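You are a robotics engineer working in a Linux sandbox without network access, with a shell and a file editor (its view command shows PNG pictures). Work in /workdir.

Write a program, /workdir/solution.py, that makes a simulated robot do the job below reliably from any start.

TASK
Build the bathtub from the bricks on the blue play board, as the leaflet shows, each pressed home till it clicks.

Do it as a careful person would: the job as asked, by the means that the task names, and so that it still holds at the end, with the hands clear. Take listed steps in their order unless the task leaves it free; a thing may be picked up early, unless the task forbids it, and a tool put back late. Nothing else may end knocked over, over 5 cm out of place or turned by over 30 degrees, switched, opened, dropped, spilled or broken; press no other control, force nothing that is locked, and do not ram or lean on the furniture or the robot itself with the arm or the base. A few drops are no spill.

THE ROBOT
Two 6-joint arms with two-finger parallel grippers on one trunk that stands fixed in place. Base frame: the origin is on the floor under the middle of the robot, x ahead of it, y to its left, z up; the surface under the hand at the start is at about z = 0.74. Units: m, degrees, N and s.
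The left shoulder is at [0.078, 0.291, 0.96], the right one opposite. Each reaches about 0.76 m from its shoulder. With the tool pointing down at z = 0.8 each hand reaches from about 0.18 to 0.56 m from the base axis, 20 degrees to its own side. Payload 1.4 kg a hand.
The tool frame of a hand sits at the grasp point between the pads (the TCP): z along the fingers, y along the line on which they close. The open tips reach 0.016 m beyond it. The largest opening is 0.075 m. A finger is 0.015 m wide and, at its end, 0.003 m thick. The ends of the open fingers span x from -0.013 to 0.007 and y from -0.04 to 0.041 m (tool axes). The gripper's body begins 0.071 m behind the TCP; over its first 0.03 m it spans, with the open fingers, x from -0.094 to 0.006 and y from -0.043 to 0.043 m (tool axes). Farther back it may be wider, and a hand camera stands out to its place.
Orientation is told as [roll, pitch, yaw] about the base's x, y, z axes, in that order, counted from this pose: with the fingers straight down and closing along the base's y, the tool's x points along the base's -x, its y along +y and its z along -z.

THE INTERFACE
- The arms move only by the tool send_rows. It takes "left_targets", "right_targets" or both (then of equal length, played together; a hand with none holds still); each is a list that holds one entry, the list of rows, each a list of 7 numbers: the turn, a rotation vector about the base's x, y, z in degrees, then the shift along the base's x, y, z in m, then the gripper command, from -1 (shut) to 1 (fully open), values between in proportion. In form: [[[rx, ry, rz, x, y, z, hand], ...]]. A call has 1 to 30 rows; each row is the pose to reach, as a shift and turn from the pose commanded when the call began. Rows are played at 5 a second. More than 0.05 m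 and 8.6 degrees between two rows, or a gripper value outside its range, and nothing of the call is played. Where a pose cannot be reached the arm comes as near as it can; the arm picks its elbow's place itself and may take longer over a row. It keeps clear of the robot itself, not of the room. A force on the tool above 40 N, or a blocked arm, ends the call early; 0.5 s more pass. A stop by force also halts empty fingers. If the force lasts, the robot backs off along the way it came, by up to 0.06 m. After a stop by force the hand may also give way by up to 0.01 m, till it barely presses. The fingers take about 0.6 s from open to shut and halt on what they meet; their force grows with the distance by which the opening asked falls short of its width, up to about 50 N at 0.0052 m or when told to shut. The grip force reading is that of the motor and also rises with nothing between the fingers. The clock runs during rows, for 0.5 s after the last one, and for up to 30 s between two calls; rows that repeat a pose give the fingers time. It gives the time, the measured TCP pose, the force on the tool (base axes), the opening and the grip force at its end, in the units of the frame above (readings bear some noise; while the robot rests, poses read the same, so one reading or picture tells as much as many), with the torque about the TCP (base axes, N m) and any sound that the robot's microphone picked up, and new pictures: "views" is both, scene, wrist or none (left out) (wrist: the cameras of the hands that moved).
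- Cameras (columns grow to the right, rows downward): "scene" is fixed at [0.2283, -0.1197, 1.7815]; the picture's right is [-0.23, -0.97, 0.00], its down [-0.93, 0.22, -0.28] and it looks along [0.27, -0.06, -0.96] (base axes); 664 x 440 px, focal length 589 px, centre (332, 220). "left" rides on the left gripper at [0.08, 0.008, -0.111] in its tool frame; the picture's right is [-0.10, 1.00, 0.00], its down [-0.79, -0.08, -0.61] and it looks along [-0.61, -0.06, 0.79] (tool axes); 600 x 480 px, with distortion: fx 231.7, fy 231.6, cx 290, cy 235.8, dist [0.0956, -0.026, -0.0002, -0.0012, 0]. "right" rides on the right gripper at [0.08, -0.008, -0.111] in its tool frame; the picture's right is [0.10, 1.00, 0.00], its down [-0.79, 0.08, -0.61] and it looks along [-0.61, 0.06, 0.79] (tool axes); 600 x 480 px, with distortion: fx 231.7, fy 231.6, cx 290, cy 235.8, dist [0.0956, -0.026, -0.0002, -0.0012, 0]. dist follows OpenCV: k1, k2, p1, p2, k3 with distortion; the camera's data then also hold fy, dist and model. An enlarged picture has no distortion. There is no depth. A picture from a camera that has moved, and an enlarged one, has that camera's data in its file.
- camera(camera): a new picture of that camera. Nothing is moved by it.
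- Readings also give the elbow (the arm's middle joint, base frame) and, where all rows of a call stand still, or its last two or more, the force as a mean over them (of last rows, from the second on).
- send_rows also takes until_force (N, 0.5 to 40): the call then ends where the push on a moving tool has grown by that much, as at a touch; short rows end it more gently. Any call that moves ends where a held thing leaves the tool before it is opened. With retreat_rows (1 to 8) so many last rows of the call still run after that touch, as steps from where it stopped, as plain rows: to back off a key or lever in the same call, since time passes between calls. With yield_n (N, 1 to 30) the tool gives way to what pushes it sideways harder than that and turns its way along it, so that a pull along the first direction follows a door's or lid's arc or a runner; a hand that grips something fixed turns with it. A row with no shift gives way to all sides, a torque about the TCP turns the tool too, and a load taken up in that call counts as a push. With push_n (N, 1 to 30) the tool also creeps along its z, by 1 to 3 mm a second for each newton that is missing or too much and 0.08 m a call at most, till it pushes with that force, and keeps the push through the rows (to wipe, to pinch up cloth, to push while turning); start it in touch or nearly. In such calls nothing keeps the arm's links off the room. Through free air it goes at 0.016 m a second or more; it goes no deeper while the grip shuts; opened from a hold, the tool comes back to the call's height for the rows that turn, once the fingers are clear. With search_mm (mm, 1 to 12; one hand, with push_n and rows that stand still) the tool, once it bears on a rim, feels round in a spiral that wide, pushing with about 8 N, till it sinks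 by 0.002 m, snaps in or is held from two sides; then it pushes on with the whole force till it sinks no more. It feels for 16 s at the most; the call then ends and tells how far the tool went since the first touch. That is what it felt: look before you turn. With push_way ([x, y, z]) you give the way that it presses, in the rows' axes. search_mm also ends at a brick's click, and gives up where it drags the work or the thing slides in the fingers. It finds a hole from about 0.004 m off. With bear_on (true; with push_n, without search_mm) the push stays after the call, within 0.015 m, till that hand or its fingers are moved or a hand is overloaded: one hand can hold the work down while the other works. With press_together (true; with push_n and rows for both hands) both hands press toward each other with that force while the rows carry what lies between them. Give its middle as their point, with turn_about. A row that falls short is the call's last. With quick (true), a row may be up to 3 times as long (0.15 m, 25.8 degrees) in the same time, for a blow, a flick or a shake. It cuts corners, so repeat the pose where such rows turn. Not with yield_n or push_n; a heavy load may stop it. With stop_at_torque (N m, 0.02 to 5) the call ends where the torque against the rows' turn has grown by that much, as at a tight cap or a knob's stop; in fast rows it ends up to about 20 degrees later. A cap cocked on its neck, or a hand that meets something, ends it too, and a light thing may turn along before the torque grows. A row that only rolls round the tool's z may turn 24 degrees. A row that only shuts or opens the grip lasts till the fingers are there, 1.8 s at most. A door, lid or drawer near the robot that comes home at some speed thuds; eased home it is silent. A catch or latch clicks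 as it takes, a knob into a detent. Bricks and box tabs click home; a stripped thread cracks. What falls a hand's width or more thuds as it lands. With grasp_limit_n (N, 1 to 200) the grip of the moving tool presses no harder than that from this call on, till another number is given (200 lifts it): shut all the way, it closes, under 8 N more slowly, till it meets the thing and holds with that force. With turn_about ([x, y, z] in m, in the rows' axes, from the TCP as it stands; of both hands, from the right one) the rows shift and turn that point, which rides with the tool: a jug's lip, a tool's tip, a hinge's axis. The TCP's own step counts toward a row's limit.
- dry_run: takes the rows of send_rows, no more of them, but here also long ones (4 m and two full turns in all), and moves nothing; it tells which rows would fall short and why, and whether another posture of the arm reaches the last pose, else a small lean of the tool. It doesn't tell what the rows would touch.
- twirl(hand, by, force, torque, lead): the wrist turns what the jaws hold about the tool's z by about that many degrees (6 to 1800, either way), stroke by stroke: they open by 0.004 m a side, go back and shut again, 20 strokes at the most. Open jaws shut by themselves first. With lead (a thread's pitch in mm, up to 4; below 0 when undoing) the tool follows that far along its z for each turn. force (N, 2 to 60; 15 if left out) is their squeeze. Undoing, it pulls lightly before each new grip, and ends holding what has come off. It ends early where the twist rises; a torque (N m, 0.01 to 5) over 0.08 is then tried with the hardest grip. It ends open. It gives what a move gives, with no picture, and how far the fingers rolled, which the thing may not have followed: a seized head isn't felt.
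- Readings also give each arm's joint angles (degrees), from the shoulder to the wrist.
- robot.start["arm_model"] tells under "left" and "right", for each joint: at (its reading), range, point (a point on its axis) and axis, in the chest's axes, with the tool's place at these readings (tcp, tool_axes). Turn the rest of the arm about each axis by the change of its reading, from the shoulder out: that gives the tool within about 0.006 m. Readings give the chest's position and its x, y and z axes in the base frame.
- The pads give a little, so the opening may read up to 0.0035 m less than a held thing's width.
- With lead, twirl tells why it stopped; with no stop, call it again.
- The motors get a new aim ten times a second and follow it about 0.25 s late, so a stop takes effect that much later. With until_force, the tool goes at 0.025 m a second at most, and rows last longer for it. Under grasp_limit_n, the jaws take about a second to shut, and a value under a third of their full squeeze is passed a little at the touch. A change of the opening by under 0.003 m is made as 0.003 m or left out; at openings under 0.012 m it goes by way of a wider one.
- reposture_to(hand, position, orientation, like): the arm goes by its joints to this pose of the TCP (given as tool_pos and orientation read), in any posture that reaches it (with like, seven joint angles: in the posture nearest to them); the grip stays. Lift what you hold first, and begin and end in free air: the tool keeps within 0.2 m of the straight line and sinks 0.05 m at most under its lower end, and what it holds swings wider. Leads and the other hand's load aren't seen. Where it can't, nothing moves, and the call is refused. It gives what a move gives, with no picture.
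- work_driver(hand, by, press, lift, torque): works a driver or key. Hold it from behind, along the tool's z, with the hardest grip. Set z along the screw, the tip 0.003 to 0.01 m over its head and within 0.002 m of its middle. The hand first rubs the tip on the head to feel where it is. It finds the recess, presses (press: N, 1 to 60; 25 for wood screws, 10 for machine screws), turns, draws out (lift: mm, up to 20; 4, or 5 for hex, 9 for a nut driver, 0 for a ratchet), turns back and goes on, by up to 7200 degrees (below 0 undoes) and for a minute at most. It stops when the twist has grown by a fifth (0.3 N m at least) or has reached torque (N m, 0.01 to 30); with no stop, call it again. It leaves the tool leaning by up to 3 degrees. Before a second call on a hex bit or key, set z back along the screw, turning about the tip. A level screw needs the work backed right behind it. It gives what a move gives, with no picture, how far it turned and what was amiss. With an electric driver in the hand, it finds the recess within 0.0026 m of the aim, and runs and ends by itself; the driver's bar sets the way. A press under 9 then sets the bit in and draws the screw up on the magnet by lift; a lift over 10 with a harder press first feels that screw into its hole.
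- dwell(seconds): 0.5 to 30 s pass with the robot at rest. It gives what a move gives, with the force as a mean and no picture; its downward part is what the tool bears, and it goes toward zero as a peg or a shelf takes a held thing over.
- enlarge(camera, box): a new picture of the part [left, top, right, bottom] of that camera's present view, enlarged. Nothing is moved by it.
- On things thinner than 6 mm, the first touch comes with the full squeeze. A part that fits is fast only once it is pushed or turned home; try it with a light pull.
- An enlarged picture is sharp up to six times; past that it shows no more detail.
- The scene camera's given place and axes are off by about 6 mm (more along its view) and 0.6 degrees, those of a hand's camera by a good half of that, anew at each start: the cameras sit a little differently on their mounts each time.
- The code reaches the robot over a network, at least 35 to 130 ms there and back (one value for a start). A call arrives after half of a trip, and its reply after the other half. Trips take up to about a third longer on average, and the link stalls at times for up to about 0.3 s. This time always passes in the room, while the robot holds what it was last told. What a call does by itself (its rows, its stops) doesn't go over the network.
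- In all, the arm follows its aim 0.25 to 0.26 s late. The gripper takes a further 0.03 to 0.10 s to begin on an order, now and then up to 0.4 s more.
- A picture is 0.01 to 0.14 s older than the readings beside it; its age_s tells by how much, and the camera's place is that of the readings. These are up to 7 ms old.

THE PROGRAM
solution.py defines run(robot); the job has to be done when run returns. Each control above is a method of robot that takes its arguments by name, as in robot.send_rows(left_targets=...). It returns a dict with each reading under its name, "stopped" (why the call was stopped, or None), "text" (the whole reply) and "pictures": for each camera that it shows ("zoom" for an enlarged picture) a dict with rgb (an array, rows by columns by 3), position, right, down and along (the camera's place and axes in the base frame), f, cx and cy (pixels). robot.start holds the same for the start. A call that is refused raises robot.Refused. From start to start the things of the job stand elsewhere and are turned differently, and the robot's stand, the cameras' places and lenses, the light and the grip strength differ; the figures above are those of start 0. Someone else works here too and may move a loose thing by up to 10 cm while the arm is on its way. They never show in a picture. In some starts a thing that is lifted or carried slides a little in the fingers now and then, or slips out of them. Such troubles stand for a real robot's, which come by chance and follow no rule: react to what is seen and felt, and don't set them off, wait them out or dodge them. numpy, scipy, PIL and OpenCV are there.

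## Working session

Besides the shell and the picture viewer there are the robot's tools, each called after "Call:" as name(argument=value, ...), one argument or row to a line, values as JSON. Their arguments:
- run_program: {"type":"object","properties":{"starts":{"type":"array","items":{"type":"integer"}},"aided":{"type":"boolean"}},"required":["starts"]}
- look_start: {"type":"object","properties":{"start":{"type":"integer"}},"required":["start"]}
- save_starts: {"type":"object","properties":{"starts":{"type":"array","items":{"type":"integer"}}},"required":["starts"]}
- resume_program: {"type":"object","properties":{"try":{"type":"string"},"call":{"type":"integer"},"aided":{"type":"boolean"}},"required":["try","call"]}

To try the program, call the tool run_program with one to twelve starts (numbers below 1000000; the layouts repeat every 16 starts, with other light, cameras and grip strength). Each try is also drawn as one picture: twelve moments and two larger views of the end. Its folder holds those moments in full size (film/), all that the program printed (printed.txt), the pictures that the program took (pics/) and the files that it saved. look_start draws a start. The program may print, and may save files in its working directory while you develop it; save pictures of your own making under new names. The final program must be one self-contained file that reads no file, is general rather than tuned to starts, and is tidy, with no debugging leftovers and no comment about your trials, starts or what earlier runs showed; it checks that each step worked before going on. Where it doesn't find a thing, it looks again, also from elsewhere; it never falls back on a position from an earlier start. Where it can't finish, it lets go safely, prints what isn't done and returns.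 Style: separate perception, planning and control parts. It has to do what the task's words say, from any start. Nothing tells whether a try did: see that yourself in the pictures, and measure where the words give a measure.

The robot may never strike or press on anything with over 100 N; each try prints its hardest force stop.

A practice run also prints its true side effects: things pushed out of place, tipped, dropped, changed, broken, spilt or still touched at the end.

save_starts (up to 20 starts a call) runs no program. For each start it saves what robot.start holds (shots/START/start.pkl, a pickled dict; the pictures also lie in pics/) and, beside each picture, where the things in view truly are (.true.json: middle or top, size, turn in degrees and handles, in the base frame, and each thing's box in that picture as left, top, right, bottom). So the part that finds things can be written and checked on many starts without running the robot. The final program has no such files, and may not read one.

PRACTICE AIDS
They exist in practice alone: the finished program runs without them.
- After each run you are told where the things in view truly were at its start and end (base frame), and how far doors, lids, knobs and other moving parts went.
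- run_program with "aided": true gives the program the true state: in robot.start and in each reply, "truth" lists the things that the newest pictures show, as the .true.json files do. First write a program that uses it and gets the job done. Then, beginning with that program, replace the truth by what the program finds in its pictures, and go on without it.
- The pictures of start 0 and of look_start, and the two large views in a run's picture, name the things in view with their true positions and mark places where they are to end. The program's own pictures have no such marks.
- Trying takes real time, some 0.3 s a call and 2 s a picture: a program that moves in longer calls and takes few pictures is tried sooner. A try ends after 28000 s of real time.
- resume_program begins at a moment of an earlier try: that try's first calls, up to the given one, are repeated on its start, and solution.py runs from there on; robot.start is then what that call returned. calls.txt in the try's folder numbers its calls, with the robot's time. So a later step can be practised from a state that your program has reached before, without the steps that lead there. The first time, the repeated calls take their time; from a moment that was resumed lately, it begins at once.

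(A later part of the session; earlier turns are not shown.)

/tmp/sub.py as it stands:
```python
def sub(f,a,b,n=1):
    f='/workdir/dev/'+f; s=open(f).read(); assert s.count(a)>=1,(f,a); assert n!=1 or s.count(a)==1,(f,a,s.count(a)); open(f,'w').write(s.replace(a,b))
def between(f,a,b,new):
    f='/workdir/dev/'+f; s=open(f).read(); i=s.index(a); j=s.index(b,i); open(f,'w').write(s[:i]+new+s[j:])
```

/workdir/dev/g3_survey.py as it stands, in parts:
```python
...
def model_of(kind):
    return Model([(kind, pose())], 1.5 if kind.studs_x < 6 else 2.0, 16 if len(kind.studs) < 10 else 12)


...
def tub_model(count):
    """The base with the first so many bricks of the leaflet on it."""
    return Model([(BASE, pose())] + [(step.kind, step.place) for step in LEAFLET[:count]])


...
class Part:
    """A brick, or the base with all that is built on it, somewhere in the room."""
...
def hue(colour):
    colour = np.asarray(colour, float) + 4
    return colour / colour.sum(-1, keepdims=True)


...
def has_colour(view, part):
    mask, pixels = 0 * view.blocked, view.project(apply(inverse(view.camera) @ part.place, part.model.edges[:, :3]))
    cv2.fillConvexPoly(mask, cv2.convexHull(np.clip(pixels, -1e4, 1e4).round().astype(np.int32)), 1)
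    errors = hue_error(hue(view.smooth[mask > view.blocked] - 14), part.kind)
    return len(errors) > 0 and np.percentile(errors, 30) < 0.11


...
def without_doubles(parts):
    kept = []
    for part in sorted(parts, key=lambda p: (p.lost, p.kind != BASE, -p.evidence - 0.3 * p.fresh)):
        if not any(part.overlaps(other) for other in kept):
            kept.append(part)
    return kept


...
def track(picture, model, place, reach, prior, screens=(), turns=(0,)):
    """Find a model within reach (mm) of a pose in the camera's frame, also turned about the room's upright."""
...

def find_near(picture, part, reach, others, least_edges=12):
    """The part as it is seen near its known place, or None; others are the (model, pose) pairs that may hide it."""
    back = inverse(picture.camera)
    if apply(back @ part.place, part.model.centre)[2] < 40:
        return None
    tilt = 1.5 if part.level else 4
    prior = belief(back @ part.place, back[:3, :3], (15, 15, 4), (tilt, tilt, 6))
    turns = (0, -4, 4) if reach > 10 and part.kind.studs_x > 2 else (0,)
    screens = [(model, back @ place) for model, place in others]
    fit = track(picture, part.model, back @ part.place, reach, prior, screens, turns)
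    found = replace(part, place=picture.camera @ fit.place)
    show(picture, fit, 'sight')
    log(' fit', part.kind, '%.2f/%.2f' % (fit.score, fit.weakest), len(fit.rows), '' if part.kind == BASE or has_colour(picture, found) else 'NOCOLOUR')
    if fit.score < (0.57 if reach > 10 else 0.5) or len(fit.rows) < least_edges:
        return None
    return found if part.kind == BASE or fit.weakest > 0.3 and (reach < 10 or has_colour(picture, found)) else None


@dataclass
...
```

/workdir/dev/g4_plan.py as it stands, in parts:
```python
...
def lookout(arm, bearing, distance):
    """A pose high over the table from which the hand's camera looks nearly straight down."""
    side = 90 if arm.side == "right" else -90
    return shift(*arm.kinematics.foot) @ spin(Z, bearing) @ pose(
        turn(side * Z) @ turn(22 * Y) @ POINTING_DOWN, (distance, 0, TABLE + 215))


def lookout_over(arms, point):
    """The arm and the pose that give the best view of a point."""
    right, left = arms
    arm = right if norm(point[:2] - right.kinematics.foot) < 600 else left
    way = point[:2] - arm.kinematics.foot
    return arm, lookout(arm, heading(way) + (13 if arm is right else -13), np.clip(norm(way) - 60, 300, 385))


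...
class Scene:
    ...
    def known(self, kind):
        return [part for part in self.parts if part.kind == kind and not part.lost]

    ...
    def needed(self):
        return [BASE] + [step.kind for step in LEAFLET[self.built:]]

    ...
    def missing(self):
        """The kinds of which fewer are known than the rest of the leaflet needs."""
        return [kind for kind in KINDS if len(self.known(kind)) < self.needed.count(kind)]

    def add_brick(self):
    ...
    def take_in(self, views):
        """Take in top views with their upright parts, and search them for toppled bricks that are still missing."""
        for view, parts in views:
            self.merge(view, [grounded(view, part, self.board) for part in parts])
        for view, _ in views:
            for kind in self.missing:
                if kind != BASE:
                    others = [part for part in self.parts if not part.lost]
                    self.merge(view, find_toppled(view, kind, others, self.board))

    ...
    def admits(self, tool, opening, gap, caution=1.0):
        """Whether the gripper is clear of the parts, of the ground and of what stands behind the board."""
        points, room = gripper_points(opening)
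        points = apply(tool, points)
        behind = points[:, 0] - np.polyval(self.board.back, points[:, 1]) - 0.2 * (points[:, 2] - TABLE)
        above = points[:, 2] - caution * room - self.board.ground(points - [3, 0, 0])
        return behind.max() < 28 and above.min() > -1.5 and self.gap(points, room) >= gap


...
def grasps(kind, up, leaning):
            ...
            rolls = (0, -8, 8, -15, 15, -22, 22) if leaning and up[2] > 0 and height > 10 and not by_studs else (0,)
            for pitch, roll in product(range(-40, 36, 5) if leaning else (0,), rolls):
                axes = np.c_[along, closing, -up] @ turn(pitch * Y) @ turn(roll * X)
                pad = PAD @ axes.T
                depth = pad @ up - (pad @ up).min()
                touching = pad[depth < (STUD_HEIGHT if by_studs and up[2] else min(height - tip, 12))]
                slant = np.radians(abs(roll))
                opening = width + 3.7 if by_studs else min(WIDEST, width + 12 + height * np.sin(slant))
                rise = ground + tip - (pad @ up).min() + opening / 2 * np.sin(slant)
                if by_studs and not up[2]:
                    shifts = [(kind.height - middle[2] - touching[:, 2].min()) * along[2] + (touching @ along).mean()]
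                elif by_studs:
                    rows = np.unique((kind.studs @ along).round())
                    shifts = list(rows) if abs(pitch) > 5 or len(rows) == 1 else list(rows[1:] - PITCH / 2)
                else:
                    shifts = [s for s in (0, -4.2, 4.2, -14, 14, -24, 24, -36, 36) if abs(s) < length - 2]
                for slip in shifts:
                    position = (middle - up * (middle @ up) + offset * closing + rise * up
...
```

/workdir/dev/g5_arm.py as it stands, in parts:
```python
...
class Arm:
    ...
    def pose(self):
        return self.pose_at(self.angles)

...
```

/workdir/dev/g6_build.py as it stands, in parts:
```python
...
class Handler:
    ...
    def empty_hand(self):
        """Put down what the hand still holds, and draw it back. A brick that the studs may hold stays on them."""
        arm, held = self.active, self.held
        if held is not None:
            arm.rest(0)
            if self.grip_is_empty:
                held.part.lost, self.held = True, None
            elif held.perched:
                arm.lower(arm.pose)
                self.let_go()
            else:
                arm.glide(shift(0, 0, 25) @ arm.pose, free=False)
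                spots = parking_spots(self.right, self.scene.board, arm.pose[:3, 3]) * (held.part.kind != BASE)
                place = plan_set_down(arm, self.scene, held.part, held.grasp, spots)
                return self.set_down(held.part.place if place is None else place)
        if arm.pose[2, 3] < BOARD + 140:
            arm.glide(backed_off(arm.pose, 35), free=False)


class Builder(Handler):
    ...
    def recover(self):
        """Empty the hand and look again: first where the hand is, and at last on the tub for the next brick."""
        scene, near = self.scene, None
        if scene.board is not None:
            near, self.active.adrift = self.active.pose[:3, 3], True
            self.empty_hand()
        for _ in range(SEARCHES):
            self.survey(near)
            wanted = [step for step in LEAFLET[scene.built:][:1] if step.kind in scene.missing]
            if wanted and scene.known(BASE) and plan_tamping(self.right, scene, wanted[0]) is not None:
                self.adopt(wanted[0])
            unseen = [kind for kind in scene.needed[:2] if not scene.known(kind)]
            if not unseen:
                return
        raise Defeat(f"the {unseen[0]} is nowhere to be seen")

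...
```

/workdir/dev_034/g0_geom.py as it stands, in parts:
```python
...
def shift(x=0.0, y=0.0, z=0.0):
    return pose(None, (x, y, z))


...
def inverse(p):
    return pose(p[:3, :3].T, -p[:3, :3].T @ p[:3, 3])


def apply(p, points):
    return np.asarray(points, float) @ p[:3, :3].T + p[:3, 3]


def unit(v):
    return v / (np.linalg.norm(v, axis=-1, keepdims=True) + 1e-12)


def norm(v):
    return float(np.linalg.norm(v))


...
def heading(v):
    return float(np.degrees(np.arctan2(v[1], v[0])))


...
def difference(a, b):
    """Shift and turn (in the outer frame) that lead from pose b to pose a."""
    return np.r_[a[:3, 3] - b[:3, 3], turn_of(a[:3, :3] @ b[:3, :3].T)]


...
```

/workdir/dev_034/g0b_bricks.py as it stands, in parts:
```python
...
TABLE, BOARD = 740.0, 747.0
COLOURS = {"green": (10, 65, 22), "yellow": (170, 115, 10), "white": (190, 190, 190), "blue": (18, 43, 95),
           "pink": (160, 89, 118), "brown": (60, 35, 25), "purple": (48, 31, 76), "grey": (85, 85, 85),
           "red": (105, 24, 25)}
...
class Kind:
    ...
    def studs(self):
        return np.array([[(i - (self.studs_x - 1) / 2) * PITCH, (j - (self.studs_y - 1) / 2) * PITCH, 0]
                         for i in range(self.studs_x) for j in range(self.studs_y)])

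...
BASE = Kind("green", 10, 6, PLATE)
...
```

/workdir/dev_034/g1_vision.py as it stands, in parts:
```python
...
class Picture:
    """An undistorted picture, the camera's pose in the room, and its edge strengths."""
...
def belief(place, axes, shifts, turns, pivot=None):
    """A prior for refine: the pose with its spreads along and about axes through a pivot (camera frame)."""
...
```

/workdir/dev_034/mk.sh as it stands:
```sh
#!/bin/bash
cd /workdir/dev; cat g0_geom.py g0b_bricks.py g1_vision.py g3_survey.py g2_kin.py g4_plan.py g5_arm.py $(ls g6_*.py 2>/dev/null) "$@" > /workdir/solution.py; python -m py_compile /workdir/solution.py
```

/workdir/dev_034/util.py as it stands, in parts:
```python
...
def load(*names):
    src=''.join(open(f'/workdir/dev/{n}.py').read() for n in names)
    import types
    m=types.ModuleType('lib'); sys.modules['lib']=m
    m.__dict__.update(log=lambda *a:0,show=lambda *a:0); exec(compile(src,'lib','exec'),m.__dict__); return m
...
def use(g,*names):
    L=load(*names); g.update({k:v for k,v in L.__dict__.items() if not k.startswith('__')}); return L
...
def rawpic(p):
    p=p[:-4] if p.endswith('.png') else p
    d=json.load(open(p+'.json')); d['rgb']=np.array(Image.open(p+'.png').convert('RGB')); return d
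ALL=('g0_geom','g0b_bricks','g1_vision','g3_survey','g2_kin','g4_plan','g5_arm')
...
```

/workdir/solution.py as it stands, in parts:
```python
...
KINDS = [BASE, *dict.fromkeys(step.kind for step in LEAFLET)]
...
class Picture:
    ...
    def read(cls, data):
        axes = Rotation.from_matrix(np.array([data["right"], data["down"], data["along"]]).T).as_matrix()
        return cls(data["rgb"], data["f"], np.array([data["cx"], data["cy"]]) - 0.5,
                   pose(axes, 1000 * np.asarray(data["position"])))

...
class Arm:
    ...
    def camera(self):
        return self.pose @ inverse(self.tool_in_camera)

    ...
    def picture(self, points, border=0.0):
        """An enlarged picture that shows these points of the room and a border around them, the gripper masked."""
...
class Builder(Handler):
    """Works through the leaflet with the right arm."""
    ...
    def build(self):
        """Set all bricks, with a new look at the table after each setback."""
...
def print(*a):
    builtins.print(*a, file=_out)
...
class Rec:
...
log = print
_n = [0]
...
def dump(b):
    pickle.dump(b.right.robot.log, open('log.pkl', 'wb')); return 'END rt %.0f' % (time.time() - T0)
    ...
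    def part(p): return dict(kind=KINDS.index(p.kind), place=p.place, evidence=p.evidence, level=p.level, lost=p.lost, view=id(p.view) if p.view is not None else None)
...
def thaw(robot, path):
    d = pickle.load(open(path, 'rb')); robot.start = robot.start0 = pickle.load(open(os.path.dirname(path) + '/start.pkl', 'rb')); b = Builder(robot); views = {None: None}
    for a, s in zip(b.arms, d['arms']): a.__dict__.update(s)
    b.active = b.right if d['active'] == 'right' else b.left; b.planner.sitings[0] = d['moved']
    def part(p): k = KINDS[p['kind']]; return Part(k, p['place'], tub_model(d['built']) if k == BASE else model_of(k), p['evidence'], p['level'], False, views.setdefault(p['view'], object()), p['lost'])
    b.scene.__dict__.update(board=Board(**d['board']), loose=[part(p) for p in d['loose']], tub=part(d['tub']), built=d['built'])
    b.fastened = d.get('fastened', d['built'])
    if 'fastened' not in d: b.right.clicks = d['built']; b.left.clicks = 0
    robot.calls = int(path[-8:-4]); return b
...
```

View /tmp/m.jpg

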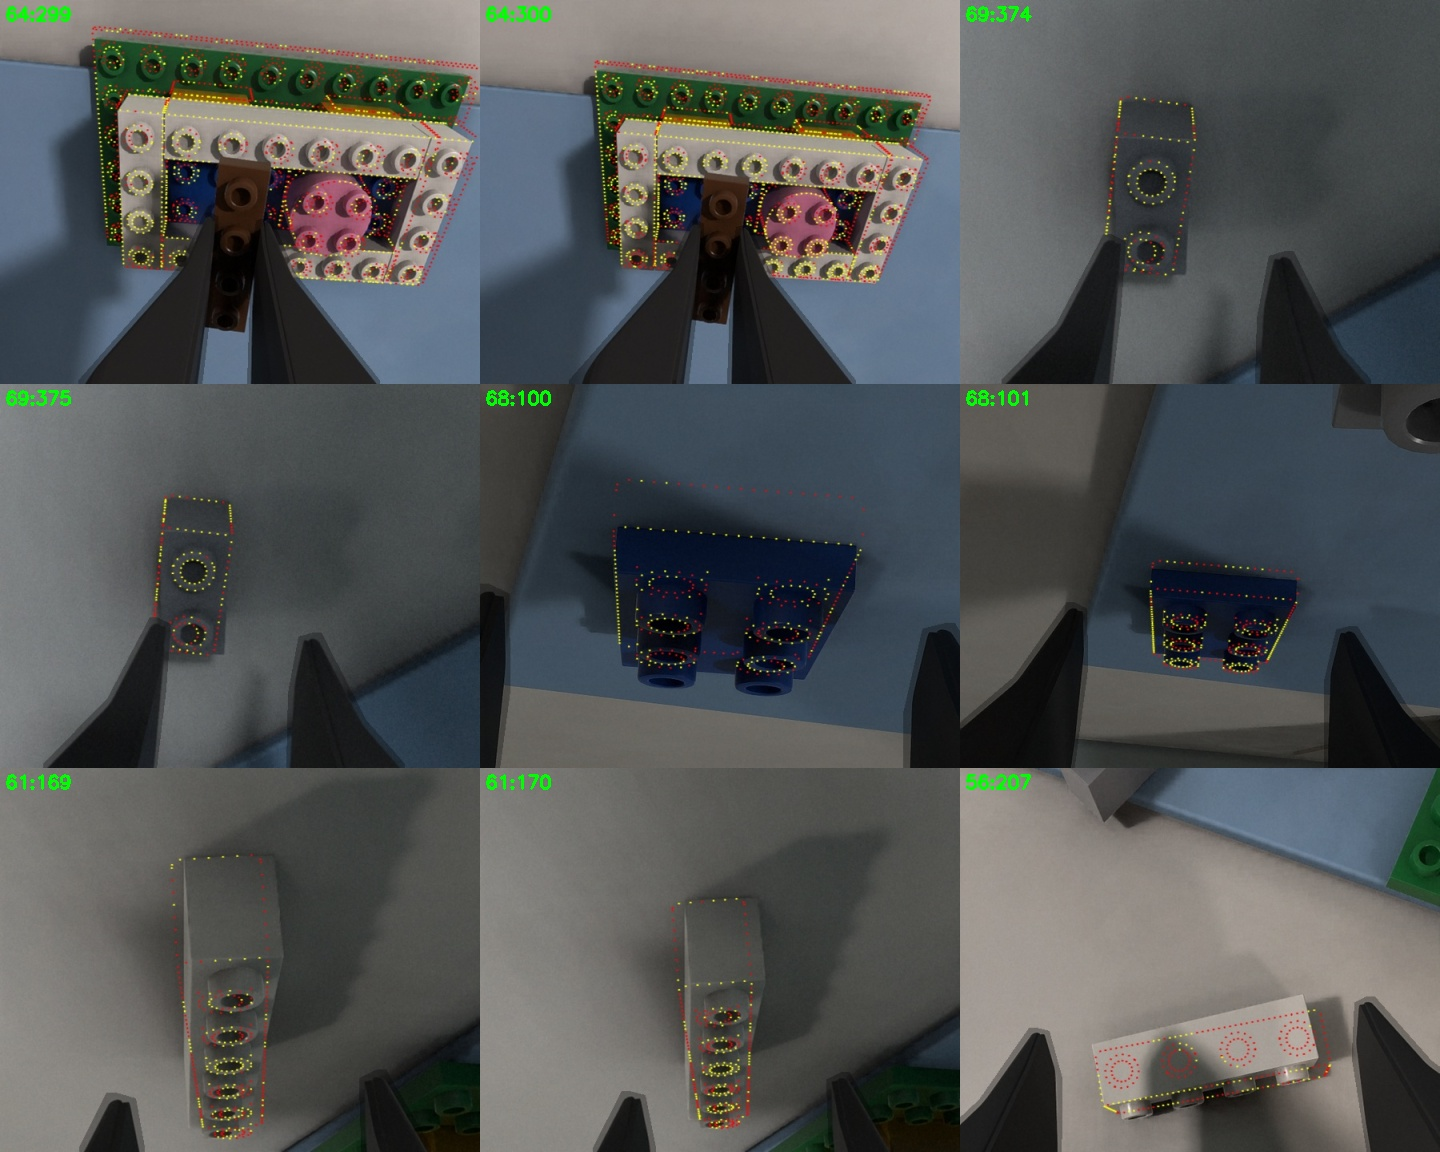

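```bash
cd /workdir/dev; cat replay.py; ls /workdir/runs/035_start64/pics | head -8; ls /workdir/runs/035_start64/pics | wc -l; sed -n 140,279p g1_vision.py
```

```text
# replay.py RUN [built] : re-run the run's own solution on its recorded replies from a frozen state, dump the inputs of gauges
import sys,os,pickle,glob,json,types,numpy as np
from PIL import Image
run=sys.argv[1]; B0=int(sys.argv[2]); D=f'/workdir/runs/{run}'; W=f'/tmp/rp/{run}'; os.makedirs(W,exist_ok=True); os.chdir(W)
if os.path.exists('out.txt'): os.remove('out.txt')
m=types.ModuleType('sol'); sys.modules['sol']=m; exec(compile(open(D+'/solution.py').read(),'sol','exec'),m.__dict__)
L=pickle.load(open(D+'/log.pkl','rb'))
S=[f for f in sorted(glob.glob(D+'/s[0-9]*.pkl')) if pickle.load(open(f,'rb'))['built']>=B0][0]; i0=int(S[-8:-4])
PICS=sorted(glob.glob(D+'/pics/*_zoom.json'),key=lambda p:int(os.path.basename(p).split('_')[0]))
PICS=PICS[sum(n=='enlarge' for n,_,_ in L[:i0]):]
class End(BaseException): pass
class Fake:
    Refused=KeyError
    def __init__(s): s.i=i0; s.last=None; s.log=[]
    def __getattr__(s,n):
        def f(**kw):
            if s.i>=len(L) or L[s.i][0]!=n: raise End
            r=dict(L[s.i][2]); s.i+=1
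            if n=='enlarge':
                p=PICS.pop(0)[:-5]; d=json.load(open(p+'.json')); d['rgb']=np.array(Image.open(p+'.png').convert('RGB')); r['pictures']={'zoom':d}; s.last=p
            return r
        return f
fake=Fake(); out=[]; b=m.thaw(fake,S)
m.show=m.keep=m.freeze=lambda *a: None
B=m.Builder; g0,r0,p0,h0,k0=B.gauge,B.recover,B.press,B.sight_held,B.pick; st=dict(first=True,seq=0,act=None)
def recover(b):
    if st.pop('first',0): return
    if b.held is None and not b.scene.known(m.BASE): raise End
    r0(b)
def pick(b,a,part,grasp):
    r=k0(b,a,part,grasp)
    if r: st.update(seq=st['seq']+1,hold0=b.held.hold.copy(),act=None,pickpic=fake.last)
    return r
def press(b,step,reading,count): st['act']='regrip' if count>3 and count%2==0 else 'press'; p0(b,step,reading,count)
def held(b,picture,reach): st['cam']=picture.camera.copy(); return h0(b,picture,reach)
def gauge(b,step,reach):
    a=b.right; r=g0(b,step,reach)
    out.append(dict(run=run,seq=st['seq'],step=m.LEAFLET.index(step),reach=reach,tub=b.scene.tub.place.copy(),tic=a.tool_in_camera.copy(),width=a.width,clicks=a.clicks*(reach<20),hold0=st['hold0'],pickpic=st['pickpic'],
        hold=b.held.hold.copy(),shut=b.held.grasp.shut.copy(),by_studs=b.held.grasp.by_studs,cam=st['cam'],pic=fake.last,act=st['act'],error=r.error.copy(),h=r.centred_height)); st['act']=None
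    return r
B.gauge,B.recover,B.press,B.sight_held,B.pick=gauge,recover,press,held,pick
try: b.build()
except (End,m.Defeat): pass
pickle.dump(out,open(f'/tmp/rp/{run}.pkl','wb')); print(run,fake.i,len(L),len(out))
000_left.json
000_left.png
000_right.json
000_right.png
000_scene.json
000_scene.png
007_zoom.json
007_zoom.png
662
        return cls(data["rgb"], data["f"], np.array([data["cx"], data["cy"]]) - 0.5,
                   pose(axes, 1000 * np.asarray(data["position"])))

    def masked(self, blocked):
        """The same picture with other pixels left out."""
        other = copy(self)
        other.blocked, other._responses = blocked, {}
        return other

    def project(self, points):
        points = np.asarray(points, float)
        return self.f * points[..., :2] / np.maximum(points[..., 2:], 1.0) + self.centre

    def ray(self, pixels):
        flat = (np.asarray(pixels, float) - self.centre) / self.f
        return np.concatenate([flat, np.ones_like(flat[..., :1])], -1)

    def usable(self, pixels, margin=3):
        inside = ((pixels >= margin) & (pixels < self.size - margin)).all(-1)
        at = np.clip(pixels.round().astype(int), 0, self.size - 1)
        return inside & (self.blocked[at[..., 1], at[..., 0]] == 0)

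    def sample(self, image, pixels):
        return cv2.remap(image, pixels.astype(np.float32), None, cv2.INTER_LINEAR, borderMode=cv2.BORDER_REPLICATE)

    def responses(self, step):
        """For eight directions: how clearly an edge with that normal runs through each cell."""
        if step not in self._responses:
            small = np.log(cv2.GaussianBlur(self.smooth, (0, 0), max(0.3, 0.35 * step)))
            gx, gy = cv2.Sobel(small, cv2.CV_32F, 1, 0, scale=1 / 8), cv2.Sobel(small, cv2.CV_32F, 0, 1, scale=1 / 8)
            xx, yy, xy = [cv2.transform(v, np.ones((1, 3), np.float32) / 3) for v in (gx * gx, gy * gy, gx * gy)]
            scale = (self.blocked == 0) / (xx + yy + (0.02 / step ** 0.5) ** 2)
            fields = [cv2.resize((v * scale).astype(np.float32), None, fx=1 / step, fy=1 / step,
                                 interpolation=cv2.INTER_AREA) for v in (xx - yy, 2 * xy)]
            a = np.arange(8) * np.pi / 4
            self._responses[step] = np.array([fields[0] * np.float32(np.cos(t)) + fields[1] * np.float32(np.sin(t))
                                              for t in a])
        return self._responses[step]


def project_edges(picture, rows, place):
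    """Camera points, pixels and picture normals of edge rows of a model at this pose."""
    points = apply(place, rows[:, :3])
    pixels = picture.project(points)
    tangents = picture.project(points + 0.1 * rows[:, 3:6] @ place[:3, :3].T) - pixels
    return points, pixels, unit(tangents[:, ::-1] * [1, -1])


def visible_edges(picture, model, place, screens=()):
    """Edge rows of the model that show in the picture; screens are other (model, pose) pairs."""
    rows = model.seen_from(inverse(place)[:3, 3])
    points = apply(place, rows[:, :3])
    keep = picture.usable(picture.project(points)) & (points[:, 2] > 20)
    for other, other_place in screens:
        back = inverse(other_place)
        keep[keep] = ~other.hides(apply(back, points[keep]), back[:3, 3], grow=0.6)
    return rows[keep]


@dataclass
class Fit:
    place: np.ndarray
    rows: np.ndarray
    support: np.ndarray
    information: np.ndarray

    @property
    def score(self):
        return float(self.support.mean()) if len(self.support) >= 12 else 0.0

    @property
    def weakest(self):
        """The score of the worst row or column of studs; it is low if the fit is a whole stud off."""
        scores = [self.score]
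        for along in self.rows[:, :2].T if self.score else ():
            bands = ((along - along.min()) / PITCH).astype(int)
            scores += [self.support[bands == band].mean() for band in set(bands) if (bands == band).sum() >= 16]
        return min(scores)


def find_edges(picture, pixels, normals, reach):
    """Signed distance to the most likely edge along each normal, and that edge's contrast."""
    steps = np.arange(-reach - 2, reach + 3, dtype=np.float32)
    profile = picture.sample(picture.light, pixels[:, None] + steps[None, :, None] * normals[:, None])
    profile /= profile.mean(1, keepdims=True)
    slope = np.sqrt(((profile[:, 2:] - profile[:, :-2]) ** 2).mean(2)) / (2 * GAMMA)
    before, here, after = slope[:, :-2], slope[:, 1:-1], slope[:, 2:]
    merit = ((here >= before) & (here > after)) * np.sqrt(here) * np.exp(-0.7 * (steps[2:-2] / reach) ** 2)
    index = np.arange(len(pixels)), merit.argmax(1)
    a, b, c = before[index], here[index], after[index]
    offset = steps[2:-2][index[1]] + np.clip(0.5 * (a - c) / np.minimum(a - 2 * b + c, -1e-9), -0.5, 0.5)
    return offset, b * (merit[index] > 0)


def adjust(sights, place, reach, prior):
    """One round of pulling edge rows onto the picture's edges; sights are (picture, rows) pairs."""
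    matches = []
    for picture, rows in sights:
        _, pixels, normals = project_edges(picture, rows, place)
        offset, contrast = find_edges(picture, pixels, normals, reach)
        matches.append((picture, rows[:, :3], pixels + offset[:, None] * normals, normals, clarity(contrast)))
    for width in (0.8, 0.5, 0.35):
        information, pull = np.zeros((6, 6)), np.zeros(6)
        for picture, model_points, found, normals, trust in matches:
            points = apply(place, model_points)
            miss = ((found - picture.project(points)) * normals).sum(1)
            along = picture.f / points[:, 2:] * np.c_[normals, -(normals * points[:, :2]).sum(1) / points[:, 2]]
            jacobian = np.c_[along, np.radians(np.cross(points - place[:3, 3], along))]
            weight = trust / (1 + (miss / (width * reach)) ** 2) ** 2 / (0.5 + 0.25 * reach) ** 2
            information += jacobian.T @ (weight[:, None] * jacobian)
            pull += jacobian.T @ (weight * miss)
        matrix = information + 0.02 * np.eye(6)
        if prior is not None:
            matrix, pull = matrix + prior[1], pull + prior[1] @ difference(prior[0], place)
        place = nudged(place, np.linalg.solve(matrix, pull))
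    return place, information


def clarity(contrast):
    return contrast ** 2 / (contrast ** 2 + 0.012 ** 2)


def support_of(picture, rows, place):
    """For each edge row, from 0 to 1: whether the picture has an edge there."""
    if not len(rows):
        return np.zeros(0)
    _, pixels, normals = project_edges(picture, rows, place)
    offset, contrast = find_edges(picture, pixels, normals, 3)
    return clarity(contrast) * np.exp(-0.5 * (offset / 1.0) ** 2)


def belief(place, axes, shifts, turns, pivot=None):
    """A prior for refine: the pose with its spreads along and about axes through a pivot (camera frame)."""
    lever = np.eye(6)
    if pivot is not None:
        lever[:3, 3:] = np.radians(np.cross(np.eye(3), pivot - place[:3, 3])).T
    scaled = np.kron(np.eye(2), axes.T) @ lever / np.r_[shifts, turns][:, None]
    return place, scaled.T @ scaled
```

```bash
mkdir -p /tmp/fn; cat > /tmp/b/rp2.py <<'E'
# replay a run's own solution on its recorded replies; dump weak first sights and all survey views
import sys,os,pickle,glob,json,types,numpy as np,cv2
cv2.setNumThreads(1)
from PIL import Image
run=sys.argv[1]; D=f'/workdir/runs/{run}'; W=f'/tmp/rp/{run}'; os.makedirs(W,exist_ok=True); os.chdir(W)
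if os.path.exists('out.txt'): os.remove('out.txt')
m=types.ModuleType('sol'); sys.modules['sol']=m; exec(compile(open(D+'/solution.py').read(),'sol','exec'),m.__dict__)
L=pickle.load(open(D+'/log.pkl','rb'))
PICS=sorted(glob.glob(D+'/pics/*_zoom.json'),key=lambda p:int(os.path.basename(p).split('_')[0]))
class End(BaseException): pass
class Fake:
    Refused=KeyError
    def __init__(s): s.i=0; s.last=None; s.log=[]; s.start=s.start0=pickle.load(open(D+'/start.pkl','rb')); s.calls=0
    def __getattr__(s,n):
        def f(**kw):
            if s.i>=len(L) or L[s.i][0]!=n: raise End
            r=dict(L[s.i][2]); s.i+=1; s.calls+=1
            if n=='enlarge':
                p=PICS.pop(0)[:-5]; d=json.load(open(p+'.json')); d['rgb']=np.array(Image.open(p+'.png').convert('RGB')); r['pictures']={'zoom':d}; s.last=p
            return r
        return f
fake=Fake(); out=[]; last={}
def show(picture,fit,tag): last['fit']=fit; m._n[0]+=1
def keep(*a): m._n[0]+=1
m.show=show; m.keep=keep; m.freeze=lambda *a:''
f0=m.find_near; rng=np.random.default_rng(0)
def spec(model): return [(m.KINDS.index(k),p) for k,p in model.members]
def find_near(picture,part,reach,others,least_edges=12):
    r=f0(picture,part,reach,others,least_edges)
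    if reach>10 and least_edges==12 and (r is None or last['fit'].score<.68 or rng.random()<.06):
        out.append(dict(run=run,n=m._n[0],pic=fake.last,camera=picture.camera.copy(),blocked=np.packbits(picture.blocked),kind=m.KINDS.index(part.kind),built=len(part.model.members)-1,
            place=part.place.copy(),level=part.level,reach=reach,others=[(m.KINDS.index(o.members[0][0]),len(o.members)-1,p.copy()) for o,p in others],score=last['fit'].score,found=None if r is None else r.place.copy()))
    return r
m.find_near=find_near
b=m.Builder(fake)
try: b.build()
except (End,m.Defeat): pass
pickle.dump(out,open(f'/tmp/fn/{run}.pkl','wb')); print(run,fake.i,len(L),len(out))
E
cd /workdir/runs; ls -d 035_start* 034_start* | OMP_NUM_THREADS=1 OPENBLAS_NUM_THREADS=1 xargs -P2 -n1 python /tmp/b/rp2.py > /tmp/fn/log.txt 2>&1 &
sleep 240; cat /tmp/fn/log.txt
```

```text
034_start48 1058 1059 10
034_start49 1188 1189 56
034_start50 827 828 9
034_start52 777 778 9
```

```bash
cd /workdir; rm -rf dev_035; cp -r dev dev_035; cd dev; python - <<'E'
exec(open('/tmp/sub.py').read())
sub('g4_plan.py','''                rise = ground + tip - (pad @ up).min() + opening / 2 * np.sin(slant)
''','''                if roll and tip + (opening + width) / 2 * np.sin(slant) > height - 3.5:
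                    continue
                rise = ground + tip - (pad @ up).min() + opening / 2 * np.sin(slant)
''')
sub('g4_plan.py','''        return behind.max() < 28 and above.min()''','''        return (behind + room).max() < 35 and above.min()''')
sub('g4_plan.py','''    right, left = arms
    arm = right if norm(point[:2] - right.kinematics.foot) < 600 else left
    way = point[:2] - arm.kinematics.foot
    return arm, lookout(arm, heading(way) + (13 if arm is right else -13), np.clip(norm(way) - 60, 300, 385))
''','''    arm = min(arms, key=lambda option: max(norm(point[:2] - option.kinematics.foot), 600))
    way = point[:2] - arm.kinematics.foot
    return arm, lookout(arm, heading(way) + (13 if arm.side == "right" else -13), np.clip(norm(way) - 60, 300, 385))
''')
sub('g4_plan.py','''        """The kinds of which fewer are known than the rest of the leaflet needs."""
        return [kind for kind in KINDS if len(self.known(kind)) < self.needed.count(kind)]
''','''        """The kinds of which fewer are surely known than the rest of the leaflet needs."""
        return [kind for kind in KINDS if sum(part.sure for part in self.known(kind)) < self.needed.count(kind)]
''')
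sub('g4_plan.py','''others = [part for part in self.parts if not part.lost]
                    self.merge''','''others = [part for part in self.parts if part.sure]
                    self.merge''')
sub('g3_survey.py','''    @property
    def outline(self):
        return cv2.convexHull(apply(self.place, self.kind.corners)''','''    @property
    def sure(self):
        """Stray edges can pass for a toppled brick, so it takes more evidence than one that shows its studs."""
        return not self.lost and (self.tilt < 45 or self.evidence > 0.69)

    @property
    def outline(self):
        return cv2.convexHull(apply(self.place, self.kind.corners)''')
sub('g3_survey.py','''key=lambda p: (p.lost, p.kind != BASE, -p.evidence - 0.3 * p.fresh))''','''key=lambda p: (p.lost, not p.sure, p.kind != BASE, -p.evidence - 0.3 * p.fresh))''')
sub('g3_survey.py','''    return len(errors) > 0 and np.percentile(errors, 30) < 0.11
''','''    saturation = norm(hue(COLOURS[part.kind.colour]) - 1 / 3)
    return len(errors) > 0 and np.percentile(errors, 30) < 0.11 + 0.15 * saturation
''')
sub('g6_build.py','''        """Empty the hand and look again: first where the hand is, and at last on the tub for the next brick."""
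        scene, near = self.scene, None
        if scene.board is not None:
            near, self.active.adrift = self.active.pose[:3, 3], True
            self.empty_hand()
''','''        """Empty the hand and look again: first where the work is, and at last on the tub for the next brick."""
        scene, near = self.scene, None
        if scene.board is not None:
            self.active.adrift = True
            wanted = [part.middle for part in scene.known(scene.needed[:2][-1])]
            near = wanted[0] if wanted and not self.is_low else self.active.pose[:3, 3]
            self.empty_hand()
''')
sub('g6_build.py','''        if arm.pose[2, 3] < BOARD + 140:
            arm.glide''','''        if self.is_low:
            arm.glide''')
sub('g6_build.py','''    @property
    def grip_is_empty(self):''','''    @property
    def is_low(self):
        return self.active.pose[2, 3] < BOARD + 140

    @property
    def grip_is_empty(self):''')
E
sleep 420; cat /tmp/fn/log.txt
```

```text
034_start48 1058 1059 10
034_start49 1188 1189 56
034_start50 827 828 9
034_start52 777 778 9
034_start51 916 917 10
034_start53 829 830 9
034_start54 825 826 13
034_start55 788 789 7
034_start56 828 829 10
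034_start57 734 735 9
034_start58 909 910 9
034_start59 788 789 8
035_start60 839 840 11
035_start61 800 801 9
```

```bash
cat > /tmp/b/tf.py <<'E'
import sys,time; sys.path.insert(0,'/workdir/dev')
from util import *
L=use(globals(),*ALL)
last={}
L.show=lambda pic,fit,tag: last.update(fit=fit)
cases=[c for f in sorted(glob.glob('/tmp/fn/03*.pkl')) for c in pickle.load(open(f,'rb'))]
cases=[c for c in cases if not(c['run']=='034_start49' and c['n']>300) and not (c['run']=='035_start65' and 14<c['n']<60)]
M=lambda k,b: tub_model(b) if KINDS[k]==BASE else model_of(KINDS[k])
for c in cases[int(sys.argv[1])::2]:
    pic=Picture.read(rawpic(c['pic'])); pic.camera=c['camera']; pic.blocked=np.unpackbits(c['blocked'])[:pic.blocked.size].reshape(pic.blocked.shape)
    part=Part(KINDS[c['kind']],c['place'],M(c['kind'],c['built']),level=c['level'])
    t0=time.time(); r=find_near(pic,part,c['reach'],[(M(k,b),p) for k,b,p in c['others']]); s=last['fit'].score
    if abs(s-c['score'])>.02 or (r is None)!=(c['found'] is None):
        print(c['run'],c['n'],part.kind,c['reach'],'%.2f -> %.2f/%.2f'%(c['score'],s,last['fit'].weakest),'was',c['found'] is not None,'now',r is not None,'' if r is None else difference(r.place,part.place).round(),'' if r is None or c['found'] is None else (r.place-c['found'])[:3,3].round(1),'%.1fs'%(time.time()-t0))
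E
cd /workdir/dev; python - <<'E'
exec(open('/tmp/sub.py').read())
sub('g3_survey.py','''    tilt = 1.5 if part.level else 4
    prior = belief(back @ part.place, back[:3, :3], (15, 15, 4), (tilt, tilt, 6))
    turns = (0, -4, 4) if reach > 10 and part.kind.studs_x > 2 else (0,)
    screens = [(model, back @ place) for model, place in others]
    fit = track(picture, part.model, back @ part.place, reach, prior, screens, turns)
    found''','''    turns = (0, -4, 4) if reach > 10 and part.kind.studs_x > 2 else (0,)
    screens, fits = [(model, back @ place) for model, place in others], []
    for rise in (0, 7, -7) if reach > 10 else (0,):
        place, tilt = back @ shift(0, 0, rise) @ part.place, 1.5 if part.level and not rise else 4
        prior = belief(place, back[:3, :3], (15, 15, 4), (tilt, tilt, 6))
        fits.append(track(picture, part.model, place, reach, prior, screens, turns))
        if fits[-1].score > 0.68:
            break
    fit = max(fits, key=lambda option: option.score)
    found''')
E
sleep 500; cat /tmp/fn/log.txt | wc -l
```

```text
24
```

```bash
cd /tmp; export OMP_NUM_THREADS=1 OPENBLAS_NUM_THREADS=1; python /tmp/b/tf.py 0 > /tmp/o0.txt 2>&1 & python /tmp/b/tf.py 1 > /tmp/o1.txt 2>&1; wait; sort /tmp/o0.txt /tmp/o1.txt | cut -c3-
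```

```text
4_start48 230 white 1x4 brick 30 0.11 -> 0.14/0.05 was False now False   0.4s
4_start48 498 green 6x10 plate 30 0.51 -> 0.78/0.69 was False now True [-15.  -0. -14.  -0.   4.   0.]  1.7s
4_start49 221 white 1x4 brick 24 0.56 -> 0.61/0.40 was False now True [ -8. -13.  -1.  -1.   0.   1.]  0.2s
4_start49 222 white 1x4 brick 30 0.57 -> 0.61/0.40 was False now True [ -9. -13.  -1.  -1.   0.   1.]  0.2s
4_start49 224 white 1x4 brick 24 0.57 -> 0.60/0.41 was True now True [ -9. -16.  -1.  -4.   0.  -5.] [-1.1 -3.2  0.6] 0.2s
4_start51 202 white 1x4 brick 24 0.28 -> 0.32/0.21 was False now False   0.2s
4_start51 334 purple 1x2 brick 24 0.62 -> 0.87/0.86 was True now True [ -9. -14.  -2.  -0.  -1.   0.] [  0.6  -5.4 -12.2] 0.1s
4_start54 12 yellow 2x4 brick 24 0.54 -> 0.57/0.50 was False now False   0.2s
4_start54 13 yellow 2x4 brick 30 0.58 -> 0.58/0.46 was False now True [ 2.  4.  4.  1.  1. -6.]  0.2s
4_start54 229 white 1x4 brick 24 0.35 -> 0.39/0.27 was False now False   0.2s
4_start56 207 white 1x4 brick 30 0.26 -> 0.31/0.28 was False now False   0.2s
4_start56 366 red 1x1 round brick 24 0.46 -> 0.74/0.74 was False now True [-17.   2.   3.   0.   1.   0.]  0.1s
4_start57 19 yellow 2x4 brick 24 0.21 -> 0.28/0.05 was False now False   0.2s
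4_start58 327 green 6x10 plate 20 0.42 -> 0.80/0.70 was False now True [ 4. -7. -7. -2. -3. -0.]  1.2s
4_start58 328 green 6x10 plate 30 0.45 -> 0.79/0.70 was False now True [ 4. -7. -7. -2. -3. -0.]  1.1s
5_start60 209 white 1x4 brick 24 0.62 -> 0.89/0.84 was True now True [-17. -36.  -5.  -2.   1.  -5.] [ -1.  -19.1 -24.5] 0.2s
5_start60 216 white 1x4 brick 24 0.64 -> 0.84/0.79 was True now True [ 1. 19.  2.  0.  0.  5.] [-0.2  0.8 -1.2] 0.3s
5_start60 369 red 1x1 round brick 24 0.19 -> 0.22/0.22 was False now False   0.2s
5_start62 321 blue 1x1 round brick 24 0.79 -> 0.79/0.79 was False now True [-10.  -8.  -4.   0.   2.   1.]  0.0s
5_start62 322 blue 1x1 round brick 30 0.77 -> 0.77/0.77 was False now True [-11.  -8.  -3.   0.   2.   1.]  0.0s
5_start62 400 grey 2x2 brick 24 0.48 -> 0.76/0.68 was False now True [-14.  -5.  19.   0.  22.  -5.]  0.1s
5_start62 401 grey 2x2 brick 30 0.49 -> 0.80/0.75 was False now True [-12.  13.  18.   2.  22.   3.]  0.1s
5_start64 290 brown 1x4 plate 24 0.65 -> 0.68/0.57 was True now True [-6. 14.  6. -1.  5.  4.] [-1.   0.6  2. ] 0.2s
5_start64 299 green 6x10 plate 20 0.43 -> 0.50/0.29 was False now False   1.9s
5_start64 300 green 6x10 plate 30 0.47 -> 0.79/0.69 was False now True [ 6. -4. -7. -2. -5.  0.]  1.2s
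5_start65 12 white 1x4 brick 24 0.55 -> 0.58/0.52 was False now False   0.3s
5_start65 13 white 1x4 brick 30 0.49 -> 0.60/0.48 was False now True [-15.  -5.  38.  -7.  -1.  -6.]  0.2s
5_start65 247 white 1x4 brick 24 0.39 -> 0.53/0.45 was False now False   0.3s
5_start65 6 white 1x4 brick 24 0.49 -> 0.54/0.46 was False now False   0.3s
5_start65 7 white 1x4 brick 30 0.48 -> 0.57/0.49 was False now False   0.2s
5_start65 9 white 1x4 brick 24 0.50 -> 0.63/0.58 was False now False   0.3s
5_start67 251 pink 2x2 round brick 24 0.36 -> 0.44/0.30 was False now False   0.2s
5_start67 252 pink 2x2 round brick 30 0.41 -> 0.48/0.31 was False now False   0.3s
5_start67 85 white 2x8 plate 30 0.30 -> 0.33/0.17 was False now False   0.4s
5_start68 101 blue 2x3 plate 30 0.54 -> 0.87/0.81 was False now True [ 4.  3.  2. -1.  3.  0.]  0.2s
5_start68 98 blue 2x3 plate 24 0.66 -> 0.82/0.76 was True now True [ 8.  3.  6. -0.  0.  1.] [2.2 0.5 0.2] 0.2s
5_start69 374 grey 1x2 brick 24 0.55 -> 0.57/0.43 was False now True [-8. -3.  3. -0.  1.  0.]  0.2s
5_start69 375 grey 1x2 brick 30 0.54 -> 0.58/0.42 was False now True [-8. -3.  3. -0.  1.  1.]  0.2s
```

```bash
cd /workdir/dev; python - <<'E'
exec(open('/tmp/sub.py').read())
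between('g3_survey.py','''def find_near(''','''    found = replace(part, place=picture.camera @ fit.place)''','''def find_near(picture, part, reach, others, least_edges=12):
    """The part as it is seen near its known place, or None; others are the (model, pose) pairs that may hide it.

    In a wide search it may also be nearer or farther than was thought."""
    back = inverse(picture.camera)
    centre = apply(back @ part.place, part.model.centre)
    if centre[2] < 40:
        return None
    turns = (0, -4, 4) if reach > 10 and part.kind.studs_x > 2 else (0,)
    screens, fits = [(model, back @ place) for model, place in others], []
    for farther in (0, -7, 7, -14, 14) if reach > 10 else (0,):
        place, tilt = shift(*farther * unit(centre)) @ back @ part.place, 1.5 if part.level and not farther else 4
        prior = belief(place, back[:3, :3], (15, 15, 4), (tilt, tilt, 6))
        fits.append(track(picture, part.model, place, reach, prior, screens, turns))
        if fits[-1].score > 0.68:
            break
    fit = fits[-1] if fits[-1].score > 0.68 else fits[0]
''')
E
grep -n -A32 '^def find_near' g3_survey.py; cd /tmp; export OMP_NUM_THREADS=1 OPENBLAS_NUM_THREADS=1; python /tmp/b/tf.py 0 > /tmp/o0.txt 2>&1 & python /tmp/b/tf.py 1 > /tmp/o1.txt 2>&1; wait; sort /tmp/o0.txt /tmp/o1.txt | cut -c3-
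```

```text
460:def find_near(picture, part, reach, others, least_edges=12):
461-    """The part as it is seen near its known place, or None; others are the (model, pose) pairs that may hide it.
462-
463-    In a wide search it may also be nearer or farther than was thought."""
464-    back = inverse(picture.camera)
465-    centre = apply(back @ part.place, part.model.centre)
466-    if centre[2] < 40:
467-        return None
468-    turns = (0, -4, 4) if reach > 10 and part.kind.studs_x > 2 else (0,)
469-    screens, fits = [(model, back @ place) for model, place in others], []
470-    for farther in (0, -7, 7, -14, 14) if reach > 10 else (0,):
471-        place, tilt = shift(*farther * unit(centre)) @ back @ part.place, 1.5 if part.level and not farther else 4
472-        prior = belief(place, back[:3, :3], (15, 15, 4), (tilt, tilt, 6))
473-        fits.append(track(picture, part.model, place, reach, prior, screens, turns))
474-        if fits[-1].score > 0.68:
475-            break
476-    fit = fits[-1] if fits[-1].score > 0.68 else fits[0]
477-    found = replace(part, place=picture.camera @ fit.place)
478-    show(picture, fit, 'sight')
479-    log(' fit', part.kind, '%.2f/%.2f' % (fit.score, fit.weakest), len(fit.rows), '' if part.kind == BASE or has_colour(picture, found) else 'NOCOLOUR')
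480-    if fit.score < (0.57 if reach > 10 else 0.5) or len(fit.rows) < least_edges:
481-        return None
482-    return found if part.kind == BASE or fit.weakest > 0.3 and (reach < 10 or has_colour(picture, found)) else None
483-
484-
485-@dataclass
486-class Held:
487-    """A part in the fingers: the tool's pose in the part's frame, as last seen and as first gripped."""
488-
489-    part: Part
490-    grasp: object
491-    hold: np.ndarray
492-    anchor: np.ndarray
4_start49 148 white 1x6 brick 24 0.37 -> 0.85/0.80 was False now True [  9. -10.   5.  -2.  -1.  -1.]  0.4s
4_start49 218 white 1x4 brick 24 0.50 -> 0.70/0.68 was False now True [-16.   5.   3.  -3.   1.  -2.]  0.2s
4_start49 219 white 1x4 brick 30 0.53 -> 0.71/0.69 was False now True [-16.   5.   3.  -3.   1.  -2.]  0.3s
4_start49 221 white 1x4 brick 24 0.56 -> 0.71/0.69 was False now True [-11. -14.  -0.  -2.   2.  -2.]  0.1s
4_start49 222 white 1x4 brick 30 0.57 -> 0.71/0.69 was False now True [-11. -14.  -0.  -3.   2.  -2.]  0.1s
4_start49 224 white 1x4 brick 24 0.57 -> 0.71/0.68 was True now True [-12. -14.  -0.  -3.   2.  -2.] [-4.  -1.5  1.9] 0.1s
4_start51 334 purple 1x2 brick 24 0.62 -> 0.87/0.86 was True now True [ -9. -14.  -2.  -0.  -1.   0.] [  0.6  -5.4 -12.2] 0.1s
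4_start53 376 grey 1x2 brick 24 0.47 -> 0.75/0.73 was False now True [-9. -2.  2.  1. -0.  4.]  0.2s
4_start54 13 yellow 2x4 brick 30 0.58 -> 0.58/0.46 was False now True [ 2.  4.  4.  1.  1. -6.]  0.3s
4_start56 366 red 1x1 round brick 24 0.46 -> 0.74/0.74 was False now True [-18.   2.   4.   0.   1.  -0.]  0.1s
4_start58 327 green 6x10 plate 20 0.42 -> 0.80/0.70 was False now True [ 4. -7. -7. -2. -3. -0.]  1.3s
4_start58 328 green 6x10 plate 30 0.45 -> 0.79/0.70 was False now True [ 4. -7. -7. -2. -3. -0.]  1.1s
5_start60 209 white 1x4 brick 24 0.62 -> 0.69/0.65 was True now True [-16. -50.   9.   4.   3.  -6.] [  0.5 -33.3  -9.8] 0.6s
5_start60 216 white 1x4 brick 24 0.64 -> 0.83/0.79 was True now True [ 0. 19.  2. -0.  1.  5.] [-0.5  0.7 -1. ] 0.3s
5_start62 321 blue 1x1 round brick 24 0.79 -> 0.79/0.79 was False now True [-10.  -8.  -4.   0.   2.   1.]  0.1s
5_start62 322 blue 1x1 round brick 30 0.77 -> 0.77/0.77 was False now True [-11.  -8.  -3.   0.   2.   1.]  0.1s
5_start62 400 grey 2x2 brick 24 0.48 -> 0.85/0.79 was False now True [-11.  13.  18.   2.  22.   3.]  0.1s
5_start62 401 grey 2x2 brick 30 0.49 -> 0.80/0.75 was False now True [-11.  13.  18.   2.  22.   3.]  0.2s
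5_start64 290 brown 1x4 plate 24 0.65 -> 0.68/0.60 was True now True [-3. 13. -0.  4.  3.  4.] [ 1.5  0.5 -4.3] 0.6s
5_start64 299 green 6x10 plate 20 0.43 -> 0.78/0.70 was False now True [ 6. -4. -8. -2. -4.  0.]  1.6s
5_start64 300 green 6x10 plate 30 0.47 -> 0.79/0.69 was False now True [ 6. -4. -7. -2. -5.  0.]  1.7s
5_start65 247 white 1x4 brick 24 0.39 -> 0.75/0.72 was False now True [-17.   7.   3.  -2.   1.  -2.]  0.4s
5_start65 248 white 1x4 brick 30 0.56 -> 0.77/0.74 was False now True [-17.   7.   3.  -2.   1.  -2.]  0.5s
5_start65 250 white 1x4 brick 24 0.65 -> 0.76/0.73 was True now True [-10. -14.   1.  -3.   1.  -2.] [-2.6  1.3  1.3] 0.2s
5_start67 251 pink 2x2 round brick 24 0.36 -> 0.83/0.79 was False now True [ 12. -20.  -7.  -1.  -0.  -1.]  0.3s
5_start67 252 pink 2x2 round brick 30 0.41 -> 0.79/0.73 was False now True [ 13. -21.  -8.  -1.  -1.  -1.]  0.4s
5_start67 85 white 2x8 plate 30 0.30 -> 0.79/0.65 was False now True [10. 84. -1. -0.  0. -1.]  0.7s
5_start68 101 blue 2x3 plate 30 0.54 -> 0.87/0.81 was False now True [ 4.  3.  2. -1.  3.  0.]  0.3s
5_start68 98 blue 2x3 plate 24 0.66 -> 0.82/0.77 was True now True [ 8.  3.  6. -0. -0.  1.] [2.3 0.5 0.1] 0.3s
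```

```bash
cd /workdir/dev; python - <<'E'
exec(open('/tmp/sub.py').read())
sub('g3_survey.py','''        if fits[-1].score > 0.68:
            break
    fit = fits[-1] if fits[-1].score > 0.68 else fits[0]
''','''        if fits[-1].score > 0.74:
            break
    fit = max(fits, key=lambda option: max(option.score, 0.68))
''')
E
sed -i 's/if abs(s-c\[.score.\])>.02 or (r is None)!=(c\[.found.\] is None):/if .5<s<.7 or c["n"]==209:/' /tmp/b/tf.py; cd /tmp; export OMP_NUM_THREADS=1 OPENBLAS_NUM_THREADS=1; python /tmp/b/tf.py 0 > /tmp/o0.txt 2>&1 & python /tmp/b/tf.py 1 > /tmp/o1.txt 2>&1; wait; sort /tmp/o0.txt /tmp/o1.txt | cut -c3-110
```

```text
4_start48 498 green 6x10 plate 30 0.51 -> 0.51/0.40 was False now False   2.4s
4_start49 218 white 1x4 brick 24 0.50 -> 0.70/0.68 was False now True [-16.   5.   3.  -3.   1.  -2.]  0.3s
4_start54 12 yellow 2x4 brick 24 0.54 -> 0.54/0.44 was False now False   0.6s
4_start54 13 yellow 2x4 brick 30 0.58 -> 0.58/0.46 was False now True [ 2.  4.  4.  1.  1. -6.]  0.3s
4_start59 236 pink 2x2 round brick 14 0.68 -> 0.69/0.62 was True now True [ 0.  2.  1. -0.  0.  0.] [ 1.1 -1
5_start60 209 white 1x4 brick 24 0.62 -> 0.69/0.65 was True now True [-16. -50.   9.   4.   3.  -6.] [  0.5 
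5_start64 290 brown 1x4 plate 24 0.65 -> 0.68/0.60 was True now True [-3. 13. -0.  4.  3.  4.] [ 1.5  0.5 -4
5_start65 12 white 1x4 brick 24 0.55 -> 0.55/0.51 was False now False   0.3s
5_start65 9 white 1x4 brick 24 0.50 -> 0.50/0.45 was False now False   0.3s
5_start69 374 grey 1x2 brick 24 0.55 -> 0.55/0.47 was False now False   0.2s
5_start69 375 grey 1x2 brick 30 0.54 -> 0.54/0.37 was False now False   0.2s
5_start70 12 yellow 2x4 brick 24 0.54 -> 0.54/0.45 was False now False   0.3s
5_start70 13 yellow 2x4 brick 30 0.54 -> 0.54/0.42 was False now False   0.4s
```

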